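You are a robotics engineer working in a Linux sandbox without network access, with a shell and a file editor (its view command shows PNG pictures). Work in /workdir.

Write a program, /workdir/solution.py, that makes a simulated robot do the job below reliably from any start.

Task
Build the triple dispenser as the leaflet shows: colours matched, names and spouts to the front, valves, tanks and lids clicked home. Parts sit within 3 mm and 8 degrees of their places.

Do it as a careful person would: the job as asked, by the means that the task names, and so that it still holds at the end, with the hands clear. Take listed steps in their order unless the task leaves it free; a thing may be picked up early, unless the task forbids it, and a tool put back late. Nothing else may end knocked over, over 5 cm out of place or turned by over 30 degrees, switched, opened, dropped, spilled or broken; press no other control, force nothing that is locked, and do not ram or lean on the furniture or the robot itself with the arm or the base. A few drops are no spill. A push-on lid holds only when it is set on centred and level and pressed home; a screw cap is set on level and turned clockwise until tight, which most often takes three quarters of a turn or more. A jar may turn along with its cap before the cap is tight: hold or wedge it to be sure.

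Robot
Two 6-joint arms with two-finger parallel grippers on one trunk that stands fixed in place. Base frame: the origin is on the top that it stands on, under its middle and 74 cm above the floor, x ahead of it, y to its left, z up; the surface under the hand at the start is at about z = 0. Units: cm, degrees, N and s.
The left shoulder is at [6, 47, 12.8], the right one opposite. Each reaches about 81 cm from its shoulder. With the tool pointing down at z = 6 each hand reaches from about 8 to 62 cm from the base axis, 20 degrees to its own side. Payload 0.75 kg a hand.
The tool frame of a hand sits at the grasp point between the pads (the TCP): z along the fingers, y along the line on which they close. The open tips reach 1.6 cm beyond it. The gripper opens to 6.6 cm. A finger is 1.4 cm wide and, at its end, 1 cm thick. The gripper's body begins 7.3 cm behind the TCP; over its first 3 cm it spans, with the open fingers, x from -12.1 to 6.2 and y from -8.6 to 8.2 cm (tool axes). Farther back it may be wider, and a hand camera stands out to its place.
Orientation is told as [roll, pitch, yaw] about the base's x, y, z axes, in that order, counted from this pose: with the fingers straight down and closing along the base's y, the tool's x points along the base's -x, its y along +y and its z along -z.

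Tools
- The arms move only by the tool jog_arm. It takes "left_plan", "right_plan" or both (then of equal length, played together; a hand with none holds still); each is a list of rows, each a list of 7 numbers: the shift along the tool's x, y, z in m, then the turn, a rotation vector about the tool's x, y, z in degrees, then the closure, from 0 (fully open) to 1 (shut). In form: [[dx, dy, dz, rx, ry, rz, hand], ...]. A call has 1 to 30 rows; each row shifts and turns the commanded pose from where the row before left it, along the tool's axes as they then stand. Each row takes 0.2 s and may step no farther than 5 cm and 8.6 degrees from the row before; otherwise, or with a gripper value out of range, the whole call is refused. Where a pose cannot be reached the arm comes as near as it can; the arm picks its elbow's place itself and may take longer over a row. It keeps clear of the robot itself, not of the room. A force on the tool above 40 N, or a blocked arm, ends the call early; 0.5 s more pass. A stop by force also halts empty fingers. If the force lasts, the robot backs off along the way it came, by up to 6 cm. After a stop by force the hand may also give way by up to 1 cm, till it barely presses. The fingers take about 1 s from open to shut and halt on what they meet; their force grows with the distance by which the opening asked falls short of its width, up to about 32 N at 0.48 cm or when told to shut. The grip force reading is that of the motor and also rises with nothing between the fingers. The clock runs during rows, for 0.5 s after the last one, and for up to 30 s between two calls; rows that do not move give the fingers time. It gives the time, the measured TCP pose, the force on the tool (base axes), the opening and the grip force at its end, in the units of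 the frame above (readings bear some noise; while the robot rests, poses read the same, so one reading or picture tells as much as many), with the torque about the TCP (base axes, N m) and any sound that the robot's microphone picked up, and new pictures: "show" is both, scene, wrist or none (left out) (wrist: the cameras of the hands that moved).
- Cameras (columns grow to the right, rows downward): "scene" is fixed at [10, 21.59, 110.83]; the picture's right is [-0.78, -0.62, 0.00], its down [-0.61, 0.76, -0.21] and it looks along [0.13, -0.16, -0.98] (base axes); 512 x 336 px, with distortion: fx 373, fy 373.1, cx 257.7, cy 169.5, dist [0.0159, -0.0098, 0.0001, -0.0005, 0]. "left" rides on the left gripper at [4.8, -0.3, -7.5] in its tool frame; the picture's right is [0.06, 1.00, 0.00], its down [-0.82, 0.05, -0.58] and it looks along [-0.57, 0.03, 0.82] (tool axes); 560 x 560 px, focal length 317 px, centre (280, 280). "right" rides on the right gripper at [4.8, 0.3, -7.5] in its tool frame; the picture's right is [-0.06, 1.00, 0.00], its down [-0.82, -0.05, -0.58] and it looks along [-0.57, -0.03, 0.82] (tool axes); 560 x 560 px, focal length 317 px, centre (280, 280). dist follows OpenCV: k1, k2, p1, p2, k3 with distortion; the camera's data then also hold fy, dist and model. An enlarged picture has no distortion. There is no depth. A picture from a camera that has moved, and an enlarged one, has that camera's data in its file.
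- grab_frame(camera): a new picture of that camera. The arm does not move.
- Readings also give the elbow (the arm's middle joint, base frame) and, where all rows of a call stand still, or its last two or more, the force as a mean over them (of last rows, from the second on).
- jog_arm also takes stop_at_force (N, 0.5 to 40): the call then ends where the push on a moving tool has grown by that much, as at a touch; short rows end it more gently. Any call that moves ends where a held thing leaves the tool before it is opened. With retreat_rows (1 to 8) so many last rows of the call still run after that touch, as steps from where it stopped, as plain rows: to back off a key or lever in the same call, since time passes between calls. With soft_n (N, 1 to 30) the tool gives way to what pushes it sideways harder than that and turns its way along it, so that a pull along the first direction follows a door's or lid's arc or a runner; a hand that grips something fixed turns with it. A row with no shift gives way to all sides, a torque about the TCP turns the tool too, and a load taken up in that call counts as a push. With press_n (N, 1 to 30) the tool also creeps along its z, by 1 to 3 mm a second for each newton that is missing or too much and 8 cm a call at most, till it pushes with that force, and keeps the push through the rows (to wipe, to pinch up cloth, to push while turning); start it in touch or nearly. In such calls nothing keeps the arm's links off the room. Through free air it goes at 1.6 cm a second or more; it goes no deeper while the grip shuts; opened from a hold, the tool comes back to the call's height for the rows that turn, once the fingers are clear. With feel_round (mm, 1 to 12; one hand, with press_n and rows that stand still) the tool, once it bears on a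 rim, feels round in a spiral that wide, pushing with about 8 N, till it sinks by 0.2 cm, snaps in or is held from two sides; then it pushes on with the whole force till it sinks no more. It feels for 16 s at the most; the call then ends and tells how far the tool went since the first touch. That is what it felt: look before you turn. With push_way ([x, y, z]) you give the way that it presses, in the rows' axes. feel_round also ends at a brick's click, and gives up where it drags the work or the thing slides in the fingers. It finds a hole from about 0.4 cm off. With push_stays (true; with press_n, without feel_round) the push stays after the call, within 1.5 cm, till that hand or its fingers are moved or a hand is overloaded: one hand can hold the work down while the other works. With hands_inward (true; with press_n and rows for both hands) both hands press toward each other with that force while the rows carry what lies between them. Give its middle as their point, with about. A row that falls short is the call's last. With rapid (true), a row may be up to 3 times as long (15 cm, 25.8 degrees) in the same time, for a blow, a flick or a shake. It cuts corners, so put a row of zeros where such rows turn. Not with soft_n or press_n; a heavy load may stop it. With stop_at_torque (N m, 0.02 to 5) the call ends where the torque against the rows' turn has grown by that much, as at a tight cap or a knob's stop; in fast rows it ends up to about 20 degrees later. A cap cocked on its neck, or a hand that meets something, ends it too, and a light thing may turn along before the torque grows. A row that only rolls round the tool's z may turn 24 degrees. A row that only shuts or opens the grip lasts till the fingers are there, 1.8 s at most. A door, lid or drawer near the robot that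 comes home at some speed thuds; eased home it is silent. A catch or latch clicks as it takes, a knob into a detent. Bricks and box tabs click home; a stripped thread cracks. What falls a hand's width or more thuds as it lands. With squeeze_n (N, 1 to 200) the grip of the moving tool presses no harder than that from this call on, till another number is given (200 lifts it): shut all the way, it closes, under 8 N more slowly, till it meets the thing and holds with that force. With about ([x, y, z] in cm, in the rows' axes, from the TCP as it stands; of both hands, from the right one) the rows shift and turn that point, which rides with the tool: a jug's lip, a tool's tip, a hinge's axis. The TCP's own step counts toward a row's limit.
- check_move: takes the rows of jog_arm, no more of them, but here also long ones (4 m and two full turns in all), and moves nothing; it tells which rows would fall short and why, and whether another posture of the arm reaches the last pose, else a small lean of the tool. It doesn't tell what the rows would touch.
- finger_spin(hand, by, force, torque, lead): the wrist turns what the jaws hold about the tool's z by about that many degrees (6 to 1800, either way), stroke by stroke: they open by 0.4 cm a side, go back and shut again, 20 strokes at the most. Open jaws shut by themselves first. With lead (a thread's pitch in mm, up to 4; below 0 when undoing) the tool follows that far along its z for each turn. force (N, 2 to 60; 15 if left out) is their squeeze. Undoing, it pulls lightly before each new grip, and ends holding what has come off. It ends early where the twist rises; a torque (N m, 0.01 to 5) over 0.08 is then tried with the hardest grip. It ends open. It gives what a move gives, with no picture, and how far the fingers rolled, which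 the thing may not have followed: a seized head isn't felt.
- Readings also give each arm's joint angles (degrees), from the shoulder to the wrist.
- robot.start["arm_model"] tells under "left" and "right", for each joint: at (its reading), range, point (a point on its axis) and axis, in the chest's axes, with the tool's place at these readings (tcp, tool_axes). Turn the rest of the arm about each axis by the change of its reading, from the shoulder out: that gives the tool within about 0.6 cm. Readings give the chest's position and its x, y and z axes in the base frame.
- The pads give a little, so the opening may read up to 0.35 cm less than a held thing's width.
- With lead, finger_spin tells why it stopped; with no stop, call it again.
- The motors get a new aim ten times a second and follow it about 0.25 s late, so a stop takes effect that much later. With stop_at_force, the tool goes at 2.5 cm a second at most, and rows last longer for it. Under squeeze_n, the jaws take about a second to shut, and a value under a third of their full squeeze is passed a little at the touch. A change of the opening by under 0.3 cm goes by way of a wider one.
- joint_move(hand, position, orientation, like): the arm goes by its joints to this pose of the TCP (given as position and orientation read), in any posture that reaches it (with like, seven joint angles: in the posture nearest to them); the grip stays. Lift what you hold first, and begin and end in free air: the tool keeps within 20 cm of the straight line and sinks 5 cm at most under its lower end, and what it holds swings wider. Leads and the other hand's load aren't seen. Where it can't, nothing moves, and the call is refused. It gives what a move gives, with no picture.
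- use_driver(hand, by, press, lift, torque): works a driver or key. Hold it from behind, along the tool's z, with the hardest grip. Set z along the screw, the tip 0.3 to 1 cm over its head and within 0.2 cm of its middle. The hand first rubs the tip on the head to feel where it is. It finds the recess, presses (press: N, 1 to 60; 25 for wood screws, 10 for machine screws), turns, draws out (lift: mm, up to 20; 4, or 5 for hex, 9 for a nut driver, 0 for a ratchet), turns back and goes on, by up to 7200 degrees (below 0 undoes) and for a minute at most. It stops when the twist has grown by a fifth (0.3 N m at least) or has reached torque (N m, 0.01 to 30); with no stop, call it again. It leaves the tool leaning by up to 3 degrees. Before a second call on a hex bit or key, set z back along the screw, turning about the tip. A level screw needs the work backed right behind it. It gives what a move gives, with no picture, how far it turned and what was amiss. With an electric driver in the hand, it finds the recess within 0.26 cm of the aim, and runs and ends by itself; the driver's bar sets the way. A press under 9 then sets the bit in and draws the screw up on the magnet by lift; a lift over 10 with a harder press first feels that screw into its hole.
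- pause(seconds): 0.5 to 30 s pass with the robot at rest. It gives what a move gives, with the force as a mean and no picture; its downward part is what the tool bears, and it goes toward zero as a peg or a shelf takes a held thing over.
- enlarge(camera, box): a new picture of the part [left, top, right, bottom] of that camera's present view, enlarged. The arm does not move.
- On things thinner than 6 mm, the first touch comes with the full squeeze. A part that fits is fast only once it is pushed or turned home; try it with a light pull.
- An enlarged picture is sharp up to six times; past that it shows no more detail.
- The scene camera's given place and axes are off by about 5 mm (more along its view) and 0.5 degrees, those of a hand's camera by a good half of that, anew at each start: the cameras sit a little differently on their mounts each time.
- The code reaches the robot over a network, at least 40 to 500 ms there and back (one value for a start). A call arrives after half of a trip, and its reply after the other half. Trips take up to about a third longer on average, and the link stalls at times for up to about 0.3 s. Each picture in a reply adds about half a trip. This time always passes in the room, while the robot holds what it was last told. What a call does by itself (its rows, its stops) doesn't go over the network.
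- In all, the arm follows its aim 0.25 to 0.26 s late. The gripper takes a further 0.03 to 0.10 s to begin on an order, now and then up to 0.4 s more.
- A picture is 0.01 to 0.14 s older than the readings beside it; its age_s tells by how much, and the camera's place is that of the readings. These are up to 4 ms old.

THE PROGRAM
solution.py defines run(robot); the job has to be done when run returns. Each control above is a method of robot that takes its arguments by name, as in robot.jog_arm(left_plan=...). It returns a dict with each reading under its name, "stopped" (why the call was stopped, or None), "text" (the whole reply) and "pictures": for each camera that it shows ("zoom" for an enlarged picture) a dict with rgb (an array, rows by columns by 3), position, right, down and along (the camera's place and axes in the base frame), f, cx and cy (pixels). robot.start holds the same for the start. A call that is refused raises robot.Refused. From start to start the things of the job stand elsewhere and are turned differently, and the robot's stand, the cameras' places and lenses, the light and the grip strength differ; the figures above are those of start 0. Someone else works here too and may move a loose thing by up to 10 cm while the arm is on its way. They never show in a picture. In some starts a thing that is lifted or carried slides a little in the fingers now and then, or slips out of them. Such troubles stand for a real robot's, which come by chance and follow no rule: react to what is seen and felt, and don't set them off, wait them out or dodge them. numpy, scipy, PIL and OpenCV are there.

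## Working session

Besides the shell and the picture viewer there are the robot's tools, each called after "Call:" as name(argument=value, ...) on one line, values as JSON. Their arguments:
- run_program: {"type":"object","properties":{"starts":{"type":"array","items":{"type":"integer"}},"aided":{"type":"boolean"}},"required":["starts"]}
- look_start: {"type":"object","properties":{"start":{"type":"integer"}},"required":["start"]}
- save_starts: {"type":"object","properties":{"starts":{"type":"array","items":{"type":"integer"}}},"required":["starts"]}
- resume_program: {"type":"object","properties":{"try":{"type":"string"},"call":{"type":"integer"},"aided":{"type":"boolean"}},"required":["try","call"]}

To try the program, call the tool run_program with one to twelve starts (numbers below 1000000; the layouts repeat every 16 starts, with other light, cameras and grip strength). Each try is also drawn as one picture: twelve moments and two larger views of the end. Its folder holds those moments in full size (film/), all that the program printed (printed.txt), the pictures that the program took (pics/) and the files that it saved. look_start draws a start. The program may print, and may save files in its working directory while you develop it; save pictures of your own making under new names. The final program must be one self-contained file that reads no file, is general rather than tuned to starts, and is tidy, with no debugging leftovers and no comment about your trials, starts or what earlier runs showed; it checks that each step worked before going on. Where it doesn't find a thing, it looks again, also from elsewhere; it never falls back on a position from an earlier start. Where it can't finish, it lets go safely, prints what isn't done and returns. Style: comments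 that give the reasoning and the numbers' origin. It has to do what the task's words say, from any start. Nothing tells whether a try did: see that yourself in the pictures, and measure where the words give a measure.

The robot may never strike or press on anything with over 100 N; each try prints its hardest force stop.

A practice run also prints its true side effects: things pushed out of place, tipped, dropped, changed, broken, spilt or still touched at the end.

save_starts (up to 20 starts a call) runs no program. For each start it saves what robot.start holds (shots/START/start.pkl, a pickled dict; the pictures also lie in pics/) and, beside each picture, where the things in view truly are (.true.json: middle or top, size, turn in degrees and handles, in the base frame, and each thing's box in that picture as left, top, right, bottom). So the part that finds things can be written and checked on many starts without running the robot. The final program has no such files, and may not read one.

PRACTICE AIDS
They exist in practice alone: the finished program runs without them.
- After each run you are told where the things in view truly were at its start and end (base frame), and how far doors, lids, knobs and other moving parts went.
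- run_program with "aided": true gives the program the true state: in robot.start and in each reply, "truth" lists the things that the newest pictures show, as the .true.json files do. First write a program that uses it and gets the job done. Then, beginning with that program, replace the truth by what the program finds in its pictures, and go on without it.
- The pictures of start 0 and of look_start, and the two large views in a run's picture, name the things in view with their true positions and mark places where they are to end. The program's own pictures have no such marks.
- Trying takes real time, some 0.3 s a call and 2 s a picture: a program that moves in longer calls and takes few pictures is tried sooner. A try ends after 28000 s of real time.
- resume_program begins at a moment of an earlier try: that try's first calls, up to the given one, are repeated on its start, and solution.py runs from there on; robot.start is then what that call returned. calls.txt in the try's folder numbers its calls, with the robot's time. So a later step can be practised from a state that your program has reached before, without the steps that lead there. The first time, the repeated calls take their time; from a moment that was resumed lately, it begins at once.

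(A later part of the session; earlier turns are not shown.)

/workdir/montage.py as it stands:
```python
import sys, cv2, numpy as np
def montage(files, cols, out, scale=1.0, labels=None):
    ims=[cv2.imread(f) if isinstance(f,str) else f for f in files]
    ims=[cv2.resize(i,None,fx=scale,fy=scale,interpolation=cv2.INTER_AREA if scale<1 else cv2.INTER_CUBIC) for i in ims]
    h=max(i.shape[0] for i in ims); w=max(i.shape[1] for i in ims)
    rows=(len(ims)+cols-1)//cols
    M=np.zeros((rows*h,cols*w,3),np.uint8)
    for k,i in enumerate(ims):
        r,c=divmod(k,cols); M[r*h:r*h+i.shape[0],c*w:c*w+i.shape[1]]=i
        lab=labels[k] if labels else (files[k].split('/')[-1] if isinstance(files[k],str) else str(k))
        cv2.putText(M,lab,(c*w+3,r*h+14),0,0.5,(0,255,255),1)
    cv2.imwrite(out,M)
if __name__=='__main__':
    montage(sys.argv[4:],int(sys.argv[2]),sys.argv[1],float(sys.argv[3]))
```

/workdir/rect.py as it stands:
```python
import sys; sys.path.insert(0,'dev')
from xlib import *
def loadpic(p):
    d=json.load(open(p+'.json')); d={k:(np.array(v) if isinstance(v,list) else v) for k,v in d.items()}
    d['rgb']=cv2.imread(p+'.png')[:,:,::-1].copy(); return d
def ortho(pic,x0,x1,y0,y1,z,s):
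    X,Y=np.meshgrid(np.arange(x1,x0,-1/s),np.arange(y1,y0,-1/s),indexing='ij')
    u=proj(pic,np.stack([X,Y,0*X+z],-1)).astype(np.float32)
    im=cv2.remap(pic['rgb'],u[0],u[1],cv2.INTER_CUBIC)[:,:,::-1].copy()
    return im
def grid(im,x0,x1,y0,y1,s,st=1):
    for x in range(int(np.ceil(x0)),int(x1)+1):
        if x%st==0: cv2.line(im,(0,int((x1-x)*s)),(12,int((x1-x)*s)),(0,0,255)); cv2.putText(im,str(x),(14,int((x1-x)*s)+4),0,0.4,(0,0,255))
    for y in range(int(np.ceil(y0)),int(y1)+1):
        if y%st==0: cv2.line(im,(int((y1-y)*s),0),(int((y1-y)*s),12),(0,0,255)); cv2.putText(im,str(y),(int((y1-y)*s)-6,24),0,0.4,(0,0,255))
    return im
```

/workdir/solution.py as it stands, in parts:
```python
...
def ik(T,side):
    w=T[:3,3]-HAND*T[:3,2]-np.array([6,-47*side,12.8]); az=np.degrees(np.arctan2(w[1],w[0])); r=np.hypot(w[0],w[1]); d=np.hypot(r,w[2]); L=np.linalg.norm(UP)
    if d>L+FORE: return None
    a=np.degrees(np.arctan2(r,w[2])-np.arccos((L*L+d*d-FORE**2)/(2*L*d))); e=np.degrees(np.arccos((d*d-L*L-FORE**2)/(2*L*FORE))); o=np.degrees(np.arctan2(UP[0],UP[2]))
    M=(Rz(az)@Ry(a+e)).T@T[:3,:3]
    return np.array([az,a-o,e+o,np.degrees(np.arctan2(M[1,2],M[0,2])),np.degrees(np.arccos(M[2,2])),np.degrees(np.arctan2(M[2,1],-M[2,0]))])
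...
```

```bash
cd /workdir; mkdir -p src
cat > src/10_geom.py <<'E'
import itertools

import cv2
import numpy as np
from scipy.spatial import ConvexHull
from scipy.spatial.transform import Rotation

# ---------------------------------------------------------------------------
# Geometry. Lengths are in cm, angles in degrees, poses are 4 x 4 matrices.
# A twist is a small change of pose: three shifts and a rotation vector.
# ---------------------------------------------------------------------------

norm = np.linalg.norm


def rot(vector):
    return cv2.Rodrigues(np.radians(np.asarray(vector, float)))[0]


def rotvec(pose):
    return Rotation.from_matrix(pose[:3, :3]).as_rotvec(degrees=True)


def frame(position=(0, 0, 0), rotation=np.eye(3)):
    pose = np.eye(4)
    pose[:3, :3], pose[:3, 3] = rotation, position
    return pose


def shift(x=0.0, y=0.0, z=0.0):
    return frame((x, y, z))


def turn(x=0.0, y=0.0, z=0.0):
    return frame(rotation=rot((x, y, z)))


def inv(pose):
    return frame(-pose[:3, :3].T @ pose[:3, 3], pose[:3, :3].T)


def apply(pose, points):
    return np.asarray(points, float) @ pose[:3, :3].T + pose[:3, 3]


def twist(x):
    return frame(x[:3], rot(x[3:]))


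def untwist(pose):
    return np.r_[pose[:3, 3], rotvec(pose)]


def adjoint(pose):
    """Carries a twist given in the axes of `pose` into the axes of its parent."""
    R, p = pose[:3, :3], pose[:3, 3]
    return np.block([[R, np.radians(np.cross(p, R.T).T)], [np.zeros((3, 3)), R]])


def spread(*sigmas):
    return np.diag(np.square(sigmas, dtype=float))


def wrap(angle):
    return (angle + 180.0) % 360.0 - 180.0


def heading(pose):
    return np.degrees(np.arctan2(pose[1, 0], pose[0, 0]))


def angle_between(a, b):
    return np.degrees(np.arctan2(norm(np.cross(a, b)), np.dot(a, b)))


def swing(a, b):
    """The smallest rotation that takes the direction a to the direction b."""
    axis = np.cross(a, b)
    return rot(axis / (norm(axis) + 1e-12) * angle_between(a, b))
E
cat > src/20_models.py <<'E'


# ---------------------------------------------------------------------------
# Shapes. Every thing is a list of convex solids, so that its outline in a
# picture is the hull of the projected corners.
# ---------------------------------------------------------------------------

class Solid:
    """A convex solid. `colour` names what sets its outline off from the
    background (None: it only hides other things). A `hole` is an opening in a
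    face of that colour."""

    def __init__(self, corners, colour=None, hole=False):
        self.corners, self.colour, self.hole = np.asarray(corners, float), colour, hole
        self.planes = np.unique(np.round(ConvexHull(self.corners).equations, 5), axis=0)


def box(xs, ys, zs, radius=0.0):
    """The corners of a box between these bounds, its edges rounded by `radius`."""
    bounds = np.array([xs, ys, zs], float)
    middle, half = bounds.mean(1), np.ptp(bounds, axis=1) / 2
    signs = np.array(list(itertools.product((-1, 1), repeat=3)))
    ways = np.r_[np.eye(3), (1 - np.eye(3)) / 2 ** 0.5] if radius else np.zeros((1, 3))
    return np.concatenate([middle + signs * (half - radius + radius * way) for way in ways])


def lathe(*rings, n=40):
    """The corners of a round body with these (radius, height) rings."""
    a = np.arange(n) * 2 * np.pi / n
    return np.concatenate([np.c_[r * np.cos(a), r * np.sin(a), np.full(n, z)] for r, z in rings])


def both(half):
    return -half, half


# The dispenser's own axes start on the table under the middle valve socket,
# with x to its back and y to its left. Its sizes come from close pictures.
COLOURS = ("blue", "green", "orange")
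PITCH = 8.5        # from column to column
FLOOR = 0.6        # height of the floor of a name plate's slot
DECK = 2.7         # height of the floor of a valve's socket
SLOT_X = -9.21     # the row of slots lies this far before the sockets


def socket(x, y, z, inner, height, colour):
    """A rectangular rim, 0.25 thick, round an opening of these half sizes."""
    (a, b), zs = inner, (z, z + height)
    bars = [((x + s * a, x + s * (a + 0.255)), (y - b - 0.255, y + b + 0.255)) for s in (-1, 1)]
    bars += [((x - a - 0.255, x + a + 0.255), (y + s * b, y + s * (b + 0.255))) for s in (-1, 1)]
    return [Solid(box(xs, ys, zs), colour) for xs, ys in bars]


def base_solids(columns):
    solids = [Solid(box(both(2.9), both(12.5), (0, DECK - 0.02)))]
    for colour, y in columns.items():
        solids += socket(0, y, DECK, (2.38, 2.38), 0.66, colour)
        solids += socket(SLOT_X, y, FLOOR, (0.78, 2.775), 0.81, colour)
    return solids


# A part's axes start in the middle of its underside, its front towards -x.
def part_solids(kind, colour):
    if kind == "plate":
        return [Solid(box(both(0.7), both(2.7), (0, 2.4), 0.15), colour)]
    if kind == "valve":
        return [Solid(box(both(2.3), both(2.3), (0, 3.6), 0.2), colour),
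                Solid(lathe((0.65, 3.6), (0.65, 5.1), (0.55, 5.2), n=20), "white"),
                Solid(box((-2.9, -2.3), both(1.5), (2.0, 3.3))),
                Solid(box((-4.9, -2.3), both(0.35), (0.5, 1.9)))]
    if kind == "seal":
        return [Solid(lathe((1.3, 0), (1.3, 0.9)), "black")]
    if kind == "tank":
        return [Solid(lathe((2.4, 0), (2.4, 8.0)), colour)]
    if kind == "strainer":
        return [Solid(lathe((2.35, 2.88), (2.23, 3.0)), "white"),
                Solid(lathe((1.85, 3.0), (1.85, 3.01)), "white", hole=True),
                Solid(lathe((2.34, 1.8), (2.34, 2.87))),
                Solid(lathe((1.85, 0), (2.1, 0.8), (2.1, 1.8)))]
    return [Solid(lathe((2.7, 0), (2.7, 2.25), (2.55, 2.4)), colour)]


def finger_solids(opening, margin=0.0):
    """Both fingers in the tool's axes, each a wedge with a bulge at its root.
    A section is (half width, inner face, outer face, z); the wedge's last
    3 cm are exact enough to tell where a hand camera sits."""
    wedge = [(0.51, 0.08, 0.27, 1.6), (1.25, 0.21, 1.24, -1.5)]
    shank = [(1.25, 0.21, 1.24, -1.5), (2.1, 0.35, 2.4, -4.6), (2.1, 0.6, 2.8, -7.0)]
    bulge = [(2.0, 0.3, 2.0, -3.3), (2.9, 0.4, 2.6, -4.2), (3.0, 0.4, 2.9, -5.0), (2.5, 0.5, 2.9, -5.9)]
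    solids = []
    for sections, colour in ((wedge, "black"), (shank, None), (bulge, None)):
        corners = np.array([(s * (x + margin), opening / 2 + y, z + margin)
                            for x, inner, outer, z in sections
                            for y in (inner - margin, outer + margin) for s in (-1, 1)])
        solids += [Solid(corners * (1, side, 1), colour) for side in (-1, 1)]
    return solids
E
cat > src/30_vision.py <<'E'


# ---------------------------------------------------------------------------
# Vision. A thing's pose is found by moving its model until the model's
# outline lies on the edges of the right colour in the picture.
# ---------------------------------------------------------------------------

def table_colour(pixels):
    """The commonest tint among the lighter pixels: that of the bare table."""
    pixels = pixels[pixels.sum(1) > 180] + 1.0
    tint = np.log(pixels[:, [0, 2]] / pixels[:, [1]])
    middle = np.median(tint, 0)
    for radius in (0.15, 0.08, 0.05, 0.05):
        distance = norm(tint - middle, axis=1)
        near = distance <= max(radius, distance.min())
        middle = np.median(tint[near], 0)
    return np.median(pixels[near], 0)


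def likeness(pixels, colour):
    """How much pixels (divided by the table's colour) look like this colour:
    about 0 for the table and 1 for a solid part. Black and white are told by
    ratios of brightness, so that a shadow does not weaken their edges."""
    red, green, blue = np.moveaxis(pixels, -1, 0)
    mean = (red + green + blue) / 3
    if colour == "black":
        return -np.log(mean + 0.06) / 1.2
    if colour == "white":
        return np.log(np.minimum(np.minimum(red, green), blue) + 0.15) / 0.45
    warm = (red - blue) * 0.707 / (mean + 0.08)
    leafy = (2 * green - red - blue) * 0.408 / (mean + 0.08)
    if colour == "orange":
        return np.clip(warm / 0.6, -0.05, 1.3)
    if colour == "green":
        return np.clip(leafy / 0.42, -0.05, 1.3)
    return np.clip((-warm - 0.1 - np.maximum(leafy, 0)) / 0.62, -0.05, 1.3)


class View:
    """One picture. Its methods take points and poses in the camera's axes."""

    def __init__(self, picture, white):
        self.image = (picture["rgb"] / white).astype(np.float32)
        self.size = np.array(self.image.shape[1::-1])
        self.f = picture["f"]
        self.centre = np.array([picture["cx"], picture["cy"]]) - 0.5

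    def pixels(self, points):
        return self.centre + self.f * points[..., :2] / np.maximum(points[..., 2:], 0.3)

    def rays(self, pixels):
        return np.concatenate([(pixels - self.centre) / self.f, np.ones(pixels.shape[:-1] + (1,))], -1)

    def inside(self, pixels, border=4):
        return ((pixels > border) & (pixels < self.size - 1 - border)).all(-1)

    def sample(self, pixels):
        flat = pixels.reshape(len(pixels), -1, 2).astype(np.float32)
        values = cv2.remap(self.image, flat[..., 0], flat[..., 1], cv2.INTER_LINEAR,
                           borderMode=cv2.BORDER_REPLICATE)
        return values.reshape(pixels.shape[:-1] + (3,))

    def cast(self, scene, pixels):
        """Which of the scene's (solid, pose) each pixel shows (-1: none), and at what depth."""
        rays, depth, which = self.rays(pixels), np.full(len(pixels), np.inf), np.full(len(pixels), -1)
        for index, (solid, pose) in enumerate(scene):
            corners = apply(pose, solid.corners)
            if corners[:, 2].max() < 0.3:
                continue
            hull = self.pixels(corners)
            near = np.flatnonzero(((pixels > hull.min(0)) & (pixels < hull.max(0))).all(1))
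            if len(near):
                normals = solid.planes[:, :3] @ pose[:3, :3].T
                slope = rays[near] @ normals.T + 1e-12
                reach = (normals @ pose[:3, 3] - solid.planes[:, 3]) / slope
                enter = np.where(slope < 0, reach, 0).max(1)
                leave = np.where(slope > 0, reach, np.inf).min(1)
                hit = (enter < leave) & (enter < depth[near])
                depth[near[hit]], which[near[hit]] = enter[hit], index
        return which, depth

    def mask(self, scene, grow=0):
        mask = np.zeros(self.image.shape[:2], np.uint8)
        for solid, pose in scene:
            corners = apply(pose, solid.corners)
            if corners[:, 2].min() > 0.3:
                hull = cv2.convexHull(np.round(self.pixels(corners) * 8).astype(np.int32))
                cv2.fillConvexPoly(mask, hull, 1, shift=3)
        return (cv2.dilate(mask, np.ones((2 * grow + 1,) * 2, np.uint8)) if grow else mask) > 0

    def outline(self, solid, pose, step):
        """Points every `step` pixels round a solid's outline: in its own axes,
        in the picture, and the outward directions there."""
        corners = apply(pose, solid.corners)
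        if corners[:, 2].min() < 1:
            return np.zeros((0, 3)), np.zeros((0, 2)), np.zeros((0, 2))
        flat = self.pixels(corners)
        a = cv2.convexHull(flat.astype(np.float32), returnPoints=False)[:, 0]
        b = np.roll(a, -1)
        sides = flat[b] - flat[a]
        lengths = norm(sides, axis=1) + 1e-9
        ends = np.r_[0, np.cumsum(lengths)]
        along = np.arange(step / 2, ends[-1], step)
        k = np.searchsorted(ends, along) - 1
        a, b, share = a[k], b[k], ((along - ends[k]) / lengths[k])[:, None]
        pixels = flat[a] + share * sides[k]
        normals = sides[k, ::-1] * (1, -1) / lengths[k, None]
        normals *= np.sign(((pixels - flat.mean(0)) * normals).sum(1))[:, None]
        share = share * corners[a, 2:] / (share * corners[a, 2:] + (1 - share) * corners[b, 2:])
        return solid.corners[a] * (1 - share) + solid.corners[b] * share, pixels, normals

    def edges(self, pixels, normals, colour, reach):
        """Looks up to `reach` pixels along each normal for the step out of this
        colour. Gives the edge's offset, its strength and the brightness beyond."""
        steps = np.arange(-reach - 4, reach + 4.1, 0.5)
        sideways = np.array([-1.5, 0, 1.5])[:, None] * (normals[:, ::-1] * (1, -1))[:, None, None]
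        line = self.sample(pixels[:, None, None] + steps[:, None, None] * normals[:, None, None] + sideways).mean(2)
        total = np.cumsum(likeness(line, colour), 1)
        k, rows = np.arange(8, len(steps) - 8), np.arange(len(pixels))
        strength = (total[:, k - 1] - total[:, k - 6] - total[:, k + 5] + total[:, k]) / 5
        best = np.argmax(np.minimum(strength, 0.4 + 0.3 * strength) * (1 - 0.5 * (steps[k] / reach) ** 2), 1)
        # The share of each pixel that has the inner colour places the edge to a fraction of a pixel.
        around = line[rows[:, None], k[best, None] + np.arange(-7, 8)]
        inner, outer = around[:, 1:4].mean(1), around[:, -4:-1].mean(1)
        contrast = inner - outer
        share = np.einsum("nkc,nc->nk", around[:, 3:-3] - outer[:, None], contrast)
        share = np.clip(share / ((contrast ** 2).sum(1, keepdims=True) + 1e-9), 0, 1)
        return steps[k[best]] + (share.sum(1) - 4.5) / 2, strength[rows, best], outer.mean(1)


class Fit:
    """A model fitted to a view.

    `pose` and `cov` say where the solids are expected in the camera's axes and
    how surely (as a twist in the solids' own axes); `others` are the (solid,
    pose) that may hide them. Afterwards `pose` and `cov` include what the
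    picture shows, `seen` counts the outline points that ought to be visible
    and `support` is the share of them that lie on an edge."""

    # Neighbouring edge points share their errors, so each counts as worse than it is.
    EDGE_SIGMA = 1.3
    WEAKEST_EDGE = 0.14

    def __init__(self, view, solids, pose, cov, others=(), reaches=(14, 8, 4, 3), step=5):
        self.view, self.solids, self.others, self.step = view, solids, list(others), step
        prior, change = np.linalg.inv(cov), np.zeros(6)
        self.pose, self.information = pose, np.zeros((6, 6))
        for reach in reaches:
            points, targets, normals = self.measure(reach)
            for width in (reach, 0.6 * reach, 0.35 * reach, 0.35 * reach):
                error, slopes = self.errors(points, targets, normals)
                weights = 1 / (1 + (error / width) ** 2) ** 2 / max(self.EDGE_SIGMA, 0.35 * reach) ** 2
                self.information = slopes.T @ (slopes * weights[:, None])
                change -= np.linalg.solve(self.information + prior, slopes.T @ (weights * error) + prior @ change)
                self.pose = pose @ twist(change)
        self.on_edge = np.abs(self.errors(points, targets, normals)[0]) < 1.3
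        self.targets = targets
        self.cov = np.linalg.inv(self.information + prior)
        self.change = change
        self.surprise = float(np.sqrt(change @ prior @ change))
        self.hits = int(self.on_edge.sum())
        self.support = self.hits / max(self.seen, 1)

    def measure(self, reach):
        view = self.view
        drawn = [(k, s) for k, s in enumerate(self.solids) if s.colour]
        outlines = [view.outline(solid, self.pose, self.step) for _, solid in drawn]
        owner = np.concatenate([np.full(len(o[0]), k) for (k, _), o in zip(drawn, outlines)]).astype(int)
        points, pixels, normals = (np.concatenate(column) for column in zip(*outlines))
        scene = [(solid, self.pose) for solid in self.solids] + self.others
        colours = np.array([solid.colour or "" for solid, _ in scene] + [""])
        colour, hole = colours[owner], np.array([s.hole for s in self.solids])[owner]
        # A point counts if nothing lies before it, and its own colour does not go on beyond it.
        (_, front), (beyond, behind) = (view.cast(scene, pixels + d * normals) for d in (-0.7, 3))
        depth = apply(self.pose, points)[:, 2]
        within = view.cast(scene[:len(self.solids)], pixels - 0.7 * normals)[0]
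        outer = hole | ((colours[beyond] != colour) & ((behind > depth - 0.6) | (beyond < len(self.solids))))
        own = view.cast(scene[:len(self.solids)], pixels - 0.7 * normals)[1]
        outer_ok = outer & (colours[within] == colour) & (front >= own)
        self.whole = int((hole | (colours[view.cast(scene[:len(self.solids)], pixels + 3 * normals)[0]] != colour)).sum())
        visible = outer_ok & view.inside(pixels)
        self.seen = int(visible.sum())
        normals = np.where(hole[:, None], -normals, normals)
        found, offsets = np.zeros(len(points), bool), np.zeros(len(points))
        for name in set(colour[visible]):
            k = np.flatnonzero(visible & (colour == name))
            offsets[k], strength, outside = view.edges(pixels[k], normals[k], name, reach)
            # Where black lies beyond, the edge is a finger's and not the thing's.
            found[k] = (strength > self.WEAKEST_EDGE) & (outside > 0.2)
        return points[found], (pixels + offsets[:, None] * normals)[found], normals[found]

    def errors(self, points, targets, normals):
        """The points' distances from their edges, and how these change with a twist."""
        seen = apply(self.pose, points)
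        depth = np.maximum(seen[:, 2:], 0.3)
        slope = np.c_[normals, -(normals * seen[:, :2]).sum(1, keepdims=True) / depth] * self.view.f / depth
        slope = slope @ self.pose[:3, :3]
        error = ((self.view.pixels(seen) - targets) * normals).sum(1)
        return error, np.c_[slope, np.radians(np.cross(points, slope))]
E
cat > dbg.py <<'E'
import glob, pickle, json, os, sys
def load_src(g, upto='99'):
    for f in sorted(glob.glob('/workdir/src/*.py')):
        if os.path.basename(f)[:2]<=upto: exec(compile(open(f).read(),f,'exec'),g)
load_src(globals())
from montage import montage
np.set_printoptions(precision=2, suppress=True, linewidth=170)
def cam_pose(pic):
    U,_,Vt=np.linalg.svd(np.c_[pic['right'],pic['down'],pic['along']]); return frame(pic['position'],U@Vt)
def tool_pose(rd,h): return frame(rd[h+'_position'],Rotation.from_euler('xyz',rd[h+'_orientation'],degrees=True).as_matrix()@np.diag([-1.,1,-1]))
def bgr(view): return np.clip(view.image[:,:,::-1]*160,0,255).astype(np.uint8).copy()
def draw(im,view,solids,pose,col=(0,0,255),sc=1):
    for s in solids:
        Q=apply(pose,s.corners)
        if Q[:,2].min()>.3: cv2.polylines(im,[(cv2.convexHull(((view.pixels(Q)+.5)*sc-.5).astype(np.float32))*16).astype(np.int32)],True,col,1,cv2.LINE_AA,4)
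def dots(im,fit,sc=1):
    for t,ok in zip(fit.targets,fit.on_edge): cv2.circle(im,tuple(int(round((a+.5)*sc-.5)) for a in t),1,(0,255,255) if ok else (255,0,255),-1)
def runlog(r): return pickle.load(open('/workdir/runs/%s/log.pkl'%r,'rb'))
E
cat > t.py <<'E'
from dbg import *
L={l['name']:l for r in('003_start9','004_start9') for l in runlog(r)}
ims=[]
for n,kind,col,p,yaw in [('n0z','plate','green',(14.9,11.2),158+90),('v0z','valve','orange',(28.2+1.3*.84,36.2+1.3*.54),33),('v1z','valve','green',(17.6+1.28,36.2),10),('t0z','tank','green',(40.4,49.9),0),('t1z','tank','green',(40.4,49.9),0),('s0z','strainer',None,(25,-24.3),0),('s1z','strainer',None,(25,-24.3),0),('l0z','lid','blue',(41.5,-30.6),0),('l1z','lid','blue',(41.5,-30.6),0),('r1z','seal',None,(37.8,20.8),0)]:
    pic=L[n]['pic']; white=table_colour(L[n[:2]]['pic']['rgb'][:200].reshape(-1,3)); v=View(pic,white); S=part_solids(kind,col)
    T=inv(cam_pose(pic))@shift(*p)@turn(z=yaw)
    c=col or ('black' if kind=='seal' else 'white'); m=likeness(cv2.GaussianBlur(v.image,(0,0),2),c)>(.4 if c!='black' else .7)
    _,lab,st,cen=cv2.connectedComponentsWithStats(m.astype(np.uint8)); k=1+np.argmax(st[1:,4]*np.exp(-norm(cen[1:]-280,axis=1)/100))
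    mm=np.argwhere(v.mask([(s,T) for s in S if s.colour])).mean(0)[::-1]
    if n!='l1z': T=frame(rotation=swing(v.rays(mm),v.rays(cen[k])))@T
    f=Fit(v,S,T,spread(1,1,1,3,3,5),reaches=(70,70,50,40,30,20,10,5,4))
    print(n,f.seen,f.support,f.change)
    im=bgr(v); draw(im,v,S,f.pose); dots(im,f); ims.append(im)
montage(ims,4,'v/a.png',0.9)
E
python3 t.py
```

```text
n0z 195 0.9743589743589743 [-0.12 -0.03  0.24 -1.08 -1.68  3.43]
v0z 211 0.7725118483412322 [-0.21 -0.04  0.35 -1.    0.09  2.62]
v1z 201 0.7114427860696517 [-0.01  0.15  0.22 -0.55  0.1  -0.74]
t0z 147 0.8979591836734694 [-0.67 -0.21  0.16 -1.54  1.37 -0.84]
t1z 207 0.927536231884058 [ 0.14 -0.1   0.1  -0.61 -2.28  0.76]
s0z 381 0.4225721784776903 [ 0.24  0.1   0.82  2.6  -1.97 -1.32]
s1z 218 0.16972477064220184 [-0.82  0.08  0.22 10.25  0.64 -0.08]
l0z 245 0.9795918367346939 [-0.22  0.1   0.59  2.52 -0.5   0.64]
l1z 170 1.0 [-0.37 -1.93 -0.21  0.48  0.97  1.36]
r1z 192 1.0 [-0.11 -0.04  0.48 -2.37  0.13 -0.47]
```

View /workdir/v/a.png

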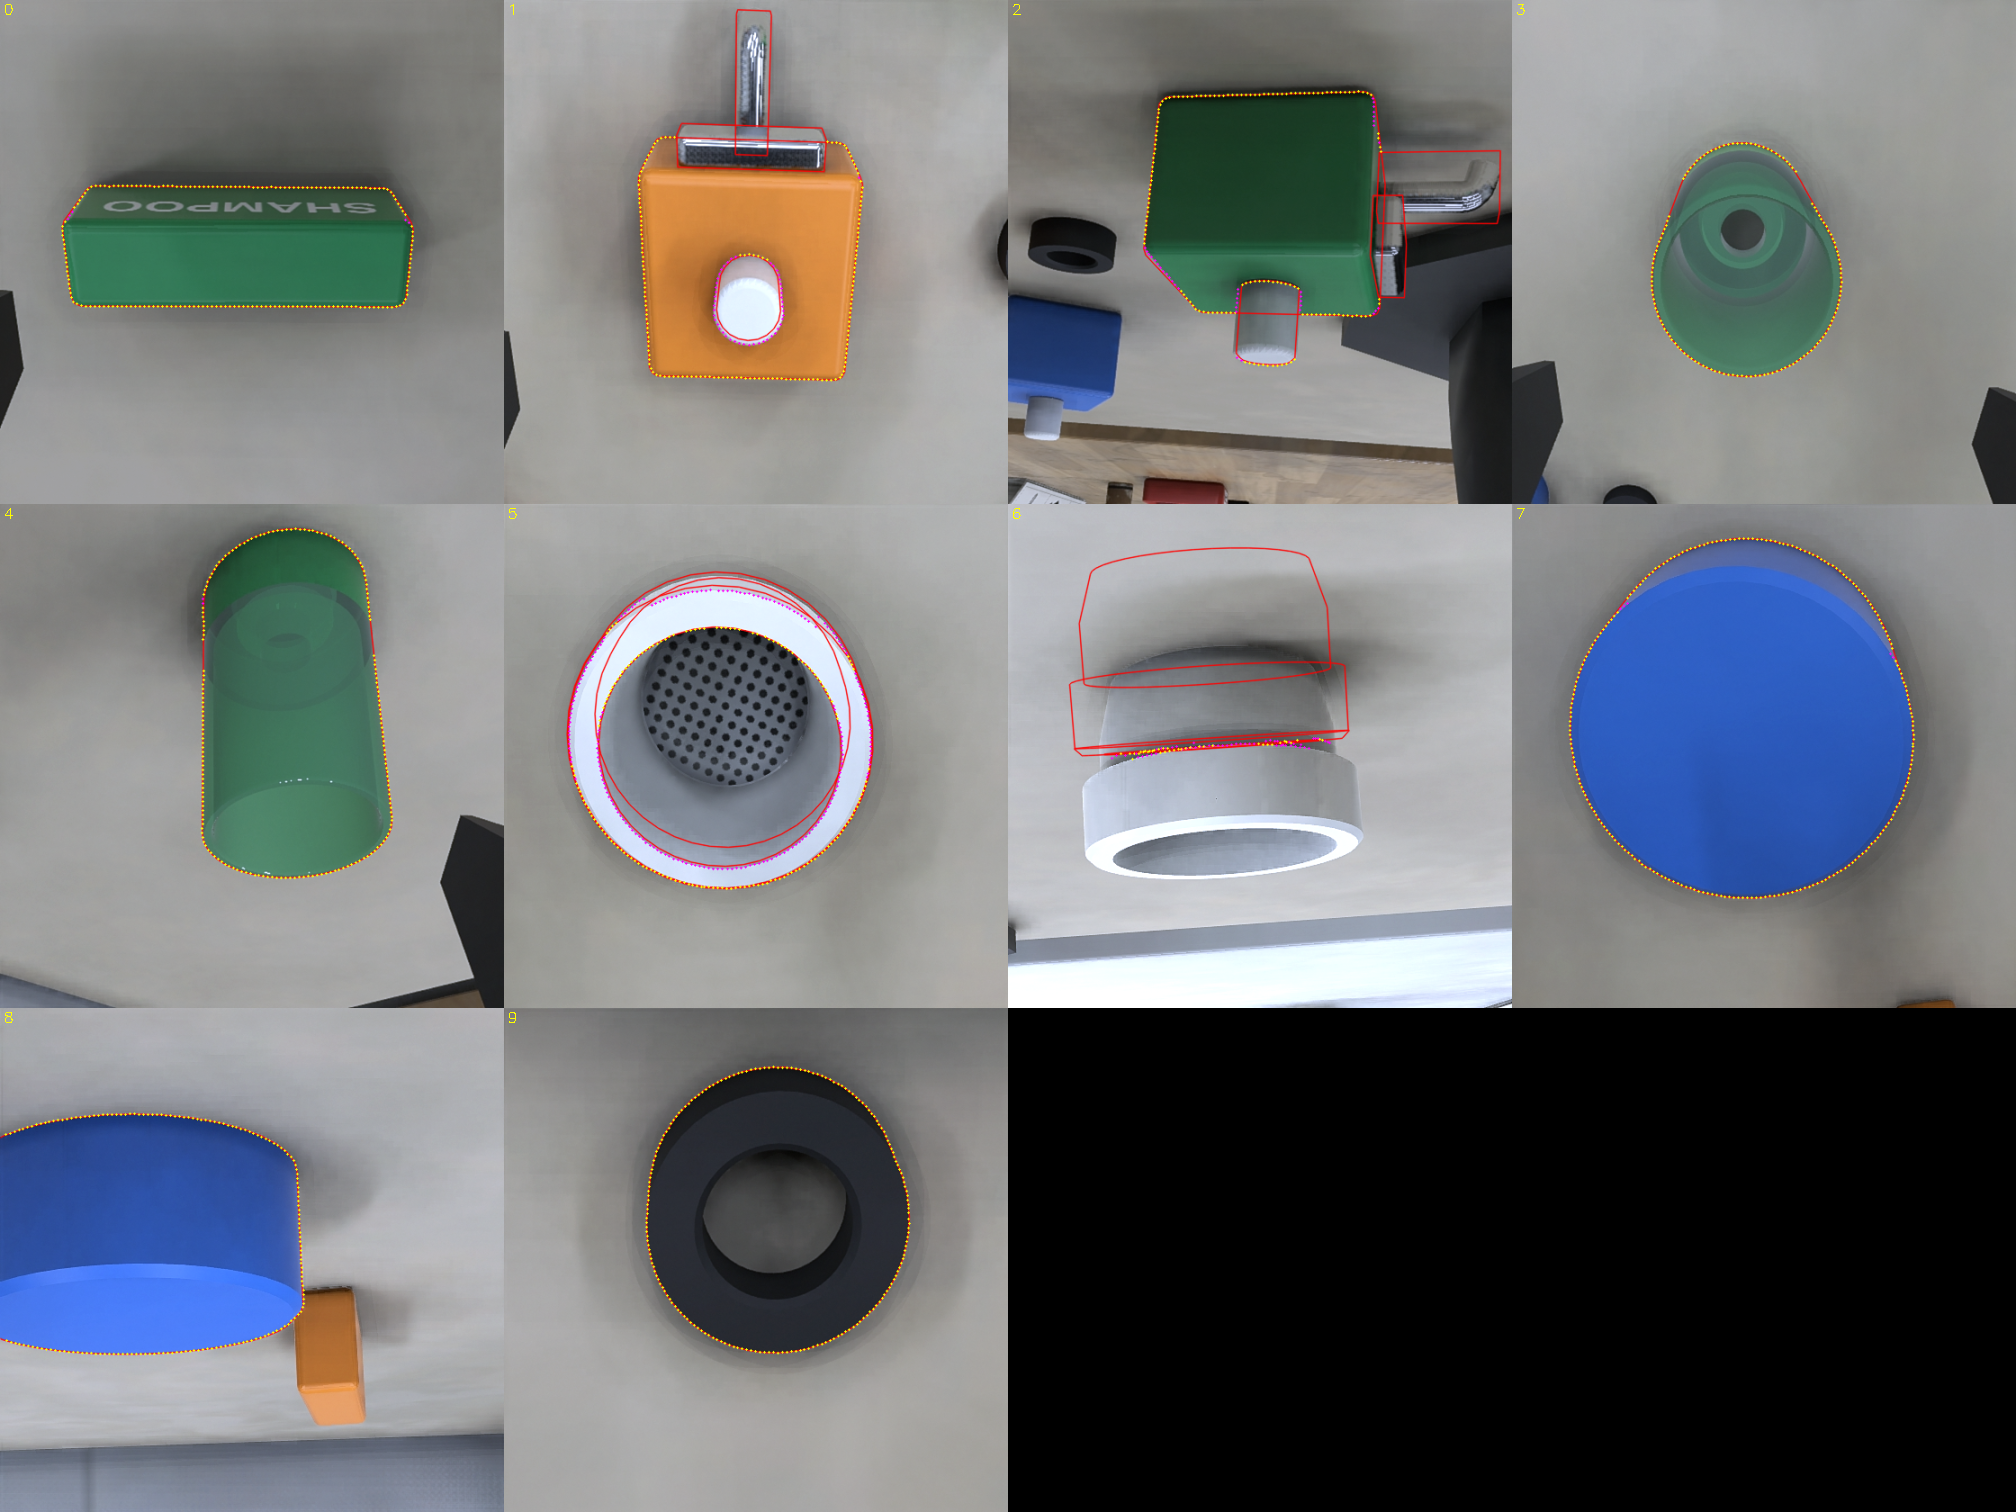

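```bash
cd /workdir && ls -la . src dev && cat src/10_geom.py src/20_models.py
```

```text
.:
total 72
drwxr-xr-x  9 agent agent 4096 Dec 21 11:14 .
drwxr-xr-x 22 root  root  4096 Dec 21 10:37 ..
-rw-r--r--  1 agent agent 2970 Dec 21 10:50 cal_base.py
-rw-r--r--  1 agent agent 2419 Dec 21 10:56 cal_fing.py
-rw-r--r--  1 agent agent 1171 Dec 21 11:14 dbg.py
drwxr-xr-x  2 agent agent 4096 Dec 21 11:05 dev
-rw-r--r--  1 agent agent  804 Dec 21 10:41 montage.py
drwxr-xr-x  2 agent agent 4096 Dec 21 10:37 pics
-rw-r--r--  1 agent agent  919 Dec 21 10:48 rect.py
drwxr-xr-x 19 agent agent 4096 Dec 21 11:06 runs
drwxr-xr-x 18 agent agent 4096 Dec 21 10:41 shots
-rw-r--r--  1 agent agent 5774 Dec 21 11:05 solution.py
drwxr-xr-x  2 agent agent 4096 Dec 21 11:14 src
drwxr-xr-x  3 agent agent 4096 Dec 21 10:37 start0
-rw-r--r--  1 agent agent 1302 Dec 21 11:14 t.py
drwxr-xr-x  2 agent agent 4096 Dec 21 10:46 v

dev:
total 40
drwxr-xr-x 2 agent agent 4096 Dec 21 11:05 .
drwxr-xr-x 9 agent agent 4096 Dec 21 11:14 ..
-rw-r--r-- 1 agent agent 1558 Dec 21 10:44 e1.py
-rw-r--r-- 1 agent agent 1766 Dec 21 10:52 e2.py
-rw-r--r-- 1 agent agent  851 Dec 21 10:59 e3.py
-rw-r--r-- 1 agent agent 2002 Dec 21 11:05 e4.py
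-rw-r--r-- 1 agent agent 1239 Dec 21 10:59 kin.py
-rw-r--r-- 1 agent agent 4535 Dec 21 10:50 vcore.py
-rw-r--r-- 1 agent agent 2533 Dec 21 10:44 xlib.py

src:
total 32
drwxr-xr-x 2 agent agent  4096 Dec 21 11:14 .
drwxr-xr-x 9 agent agent  4096 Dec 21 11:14 ..
-rw-r--r-- 1 agent agent  1931 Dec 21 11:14 10_geom.py
-rw-r--r-- 1 agent agent  4580 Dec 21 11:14 20_models.py
-rw-r--r-- 1 agent agent 10972 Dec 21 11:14 30_vision.py
import itertools

import cv2
import numpy as np
from scipy.spatial import ConvexHull
from scipy.spatial.transform import Rotation

# ---------------------------------------------------------------------------
# Geometry. Lengths are in cm, angles in degrees, poses are 4 x 4 matrices.
# A twist is a small change of pose: three shifts and a rotation vector.
# ---------------------------------------------------------------------------

norm = np.linalg.norm


def rot(vector):
    return cv2.Rodrigues(np.radians(np.asarray(vector, float)))[0]


def rotvec(pose):
    return Rotation.from_matrix(pose[:3, :3]).as_rotvec(degrees=True)


def frame(position=(0, 0, 0), rotation=np.eye(3)):
    pose = np.eye(4)
    pose[:3, :3], pose[:3, 3] = rotation, position
    return pose


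def shift(x=0.0, y=0.0, z=0.0):
    return frame((x, y, z))


def turn(x=0.0, y=0.0, z=0.0):
    return frame(rotation=rot((x, y, z)))


def inv(pose):
    return frame(-pose[:3, :3].T @ pose[:3, 3], pose[:3, :3].T)


def apply(pose, points):
    return np.asarray(points, float) @ pose[:3, :3].T + pose[:3, 3]


def twist(x):
    return frame(x[:3], rot(x[3:]))


def untwist(pose):
    return np.r_[pose[:3, 3], rotvec(pose)]


def adjoint(pose):
    """Carries a twist given in the axes of `pose` into the axes of its parent."""
    R, p = pose[:3, :3], pose[:3, 3]
    return np.block([[R, np.radians(np.cross(p, R.T).T)], [np.zeros((3, 3)), R]])


def spread(*sigmas):
    return np.diag(np.square(sigmas, dtype=float))


def wrap(angle):
    return (angle + 180.0) % 360.0 - 180.0


def heading(pose):
    return np.degrees(np.arctan2(pose[1, 0], pose[0, 0]))


def angle_between(a, b):
    return np.degrees(np.arctan2(norm(np.cross(a, b)), np.dot(a, b)))


def swing(a, b):
    """The smallest rotation that takes the direction a to the direction b."""
    axis = np.cross(a, b)
    return rot(axis / (norm(axis) + 1e-12) * angle_between(a, b))


# ---------------------------------------------------------------------------
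# Shapes. Every thing is a list of convex solids, so that its outline in a
# picture is the hull of the projected corners.
# ---------------------------------------------------------------------------

class Solid:
    """A convex solid. `colour` names what sets its outline off from the
    background (None: it only hides other things). A `hole` is an opening in a
    face of that colour."""

    def __init__(self, corners, colour=None, hole=False):
        self.corners, self.colour, self.hole = np.asarray(corners, float), colour, hole
        self.planes = np.unique(np.round(ConvexHull(self.corners).equations, 5), axis=0)


def box(xs, ys, zs, radius=0.0):
    """The corners of a box between these bounds, its edges rounded by `radius`."""
    bounds = np.array([xs, ys, zs], float)
    middle, half = bounds.mean(1), np.ptp(bounds, axis=1) / 2
    signs = np.array(list(itertools.product((-1, 1), repeat=3)))
    ways = np.r_[np.eye(3), (1 - np.eye(3)) / 2 ** 0.5] if radius else np.zeros((1, 3))
    return np.concatenate([middle + signs * (half - radius + radius * way) for way in ways])


def lathe(*rings, n=40):
    """The corners of a round body with these (radius, height) rings."""
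    a = np.arange(n) * 2 * np.pi / n
    return np.concatenate([np.c_[r * np.cos(a), r * np.sin(a), np.full(n, z)] for r, z in rings])


def both(half):
    return -half, half


# The dispenser's own axes start on the table under the middle valve socket,
# with x to its back and y to its left. Its sizes come from close pictures.
COLOURS = ("blue", "green", "orange")
PITCH = 8.5        # from column to column
FLOOR = 0.6        # height of the floor of a name plate's slot
DECK = 2.7         # height of the floor of a valve's socket
SLOT_X = -9.21     # the row of slots lies this far before the sockets


def socket(x, y, z, inner, height, colour):
    """A rectangular rim, 0.25 thick, round an opening of these half sizes."""
    (a, b), zs = inner, (z, z + height)
    bars = [((x + s * a, x + s * (a + 0.255)), (y - b - 0.255, y + b + 0.255)) for s in (-1, 1)]
    bars += [((x - a - 0.255, x + a + 0.255), (y + s * b, y + s * (b + 0.255))) for s in (-1, 1)]
    return [Solid(box(xs, ys, zs), colour) for xs, ys in bars]


def base_solids(columns):
    solids = [Solid(box(both(2.9), both(12.5), (0, DECK - 0.02)))]
    for colour, y in columns.items():
        solids += socket(0, y, DECK, (2.38, 2.38), 0.66, colour)
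        solids += socket(SLOT_X, y, FLOOR, (0.78, 2.775), 0.81, colour)
    return solids


# A part's axes start in the middle of its underside, its front towards -x.
def part_solids(kind, colour):
    if kind == "plate":
        return [Solid(box(both(0.7), both(2.7), (0, 2.4), 0.15), colour)]
    if kind == "valve":
        return [Solid(box(both(2.3), both(2.3), (0, 3.6), 0.2), colour),
                Solid(lathe((0.65, 3.6), (0.65, 5.1), (0.55, 5.2), n=20), "white"),
                Solid(box((-2.9, -2.3), both(1.5), (2.0, 3.3))),
                Solid(box((-4.9, -2.3), both(0.35), (0.5, 1.9)))]
    if kind == "seal":
        return [Solid(lathe((1.3, 0), (1.3, 0.9)), "black")]
    if kind == "tank":
        return [Solid(lathe((2.4, 0), (2.4, 8.0)), colour)]
    if kind == "strainer":
        return [Solid(lathe((2.35, 2.88), (2.23, 3.0)), "white"),
                Solid(lathe((1.85, 3.0), (1.85, 3.01)), "white", hole=True),
                Solid(lathe((2.34, 1.8), (2.34, 2.87))),
                Solid(lathe((1.85, 0), (2.1, 0.8), (2.1, 1.8)))]
    return [Solid(lathe((2.7, 0), (2.7, 2.25), (2.55, 2.4)), colour)]


def finger_solids(opening, margin=0.0):
    """Both fingers in the tool's axes, each a wedge with a bulge at its root.
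    A section is (half width, inner face, outer face, z); the wedge's last
    3 cm are exact enough to tell where a hand camera sits."""
    wedge = [(0.51, 0.08, 0.27, 1.6), (1.25, 0.21, 1.24, -1.5)]
    shank = [(1.25, 0.21, 1.24, -1.5), (2.1, 0.35, 2.4, -4.6), (2.1, 0.6, 2.8, -7.0)]
    bulge = [(2.0, 0.3, 2.0, -3.3), (2.9, 0.4, 2.6, -4.2), (3.0, 0.4, 2.9, -5.0), (2.5, 0.5, 2.9, -5.9)]
    solids = []
    for sections, colour in ((wedge, "black"), (shank, None), (bulge, None)):
        corners = np.array([(s * (x + margin), opening / 2 + y, z + margin)
                            for x, inner, outer, z in sections
                            for y in (inner - margin, outer + margin) for s in (-1, 1)])
        solids += [Solid(corners * (1, side, 1), colour) for side in (-1, 1)]
    return solids
```

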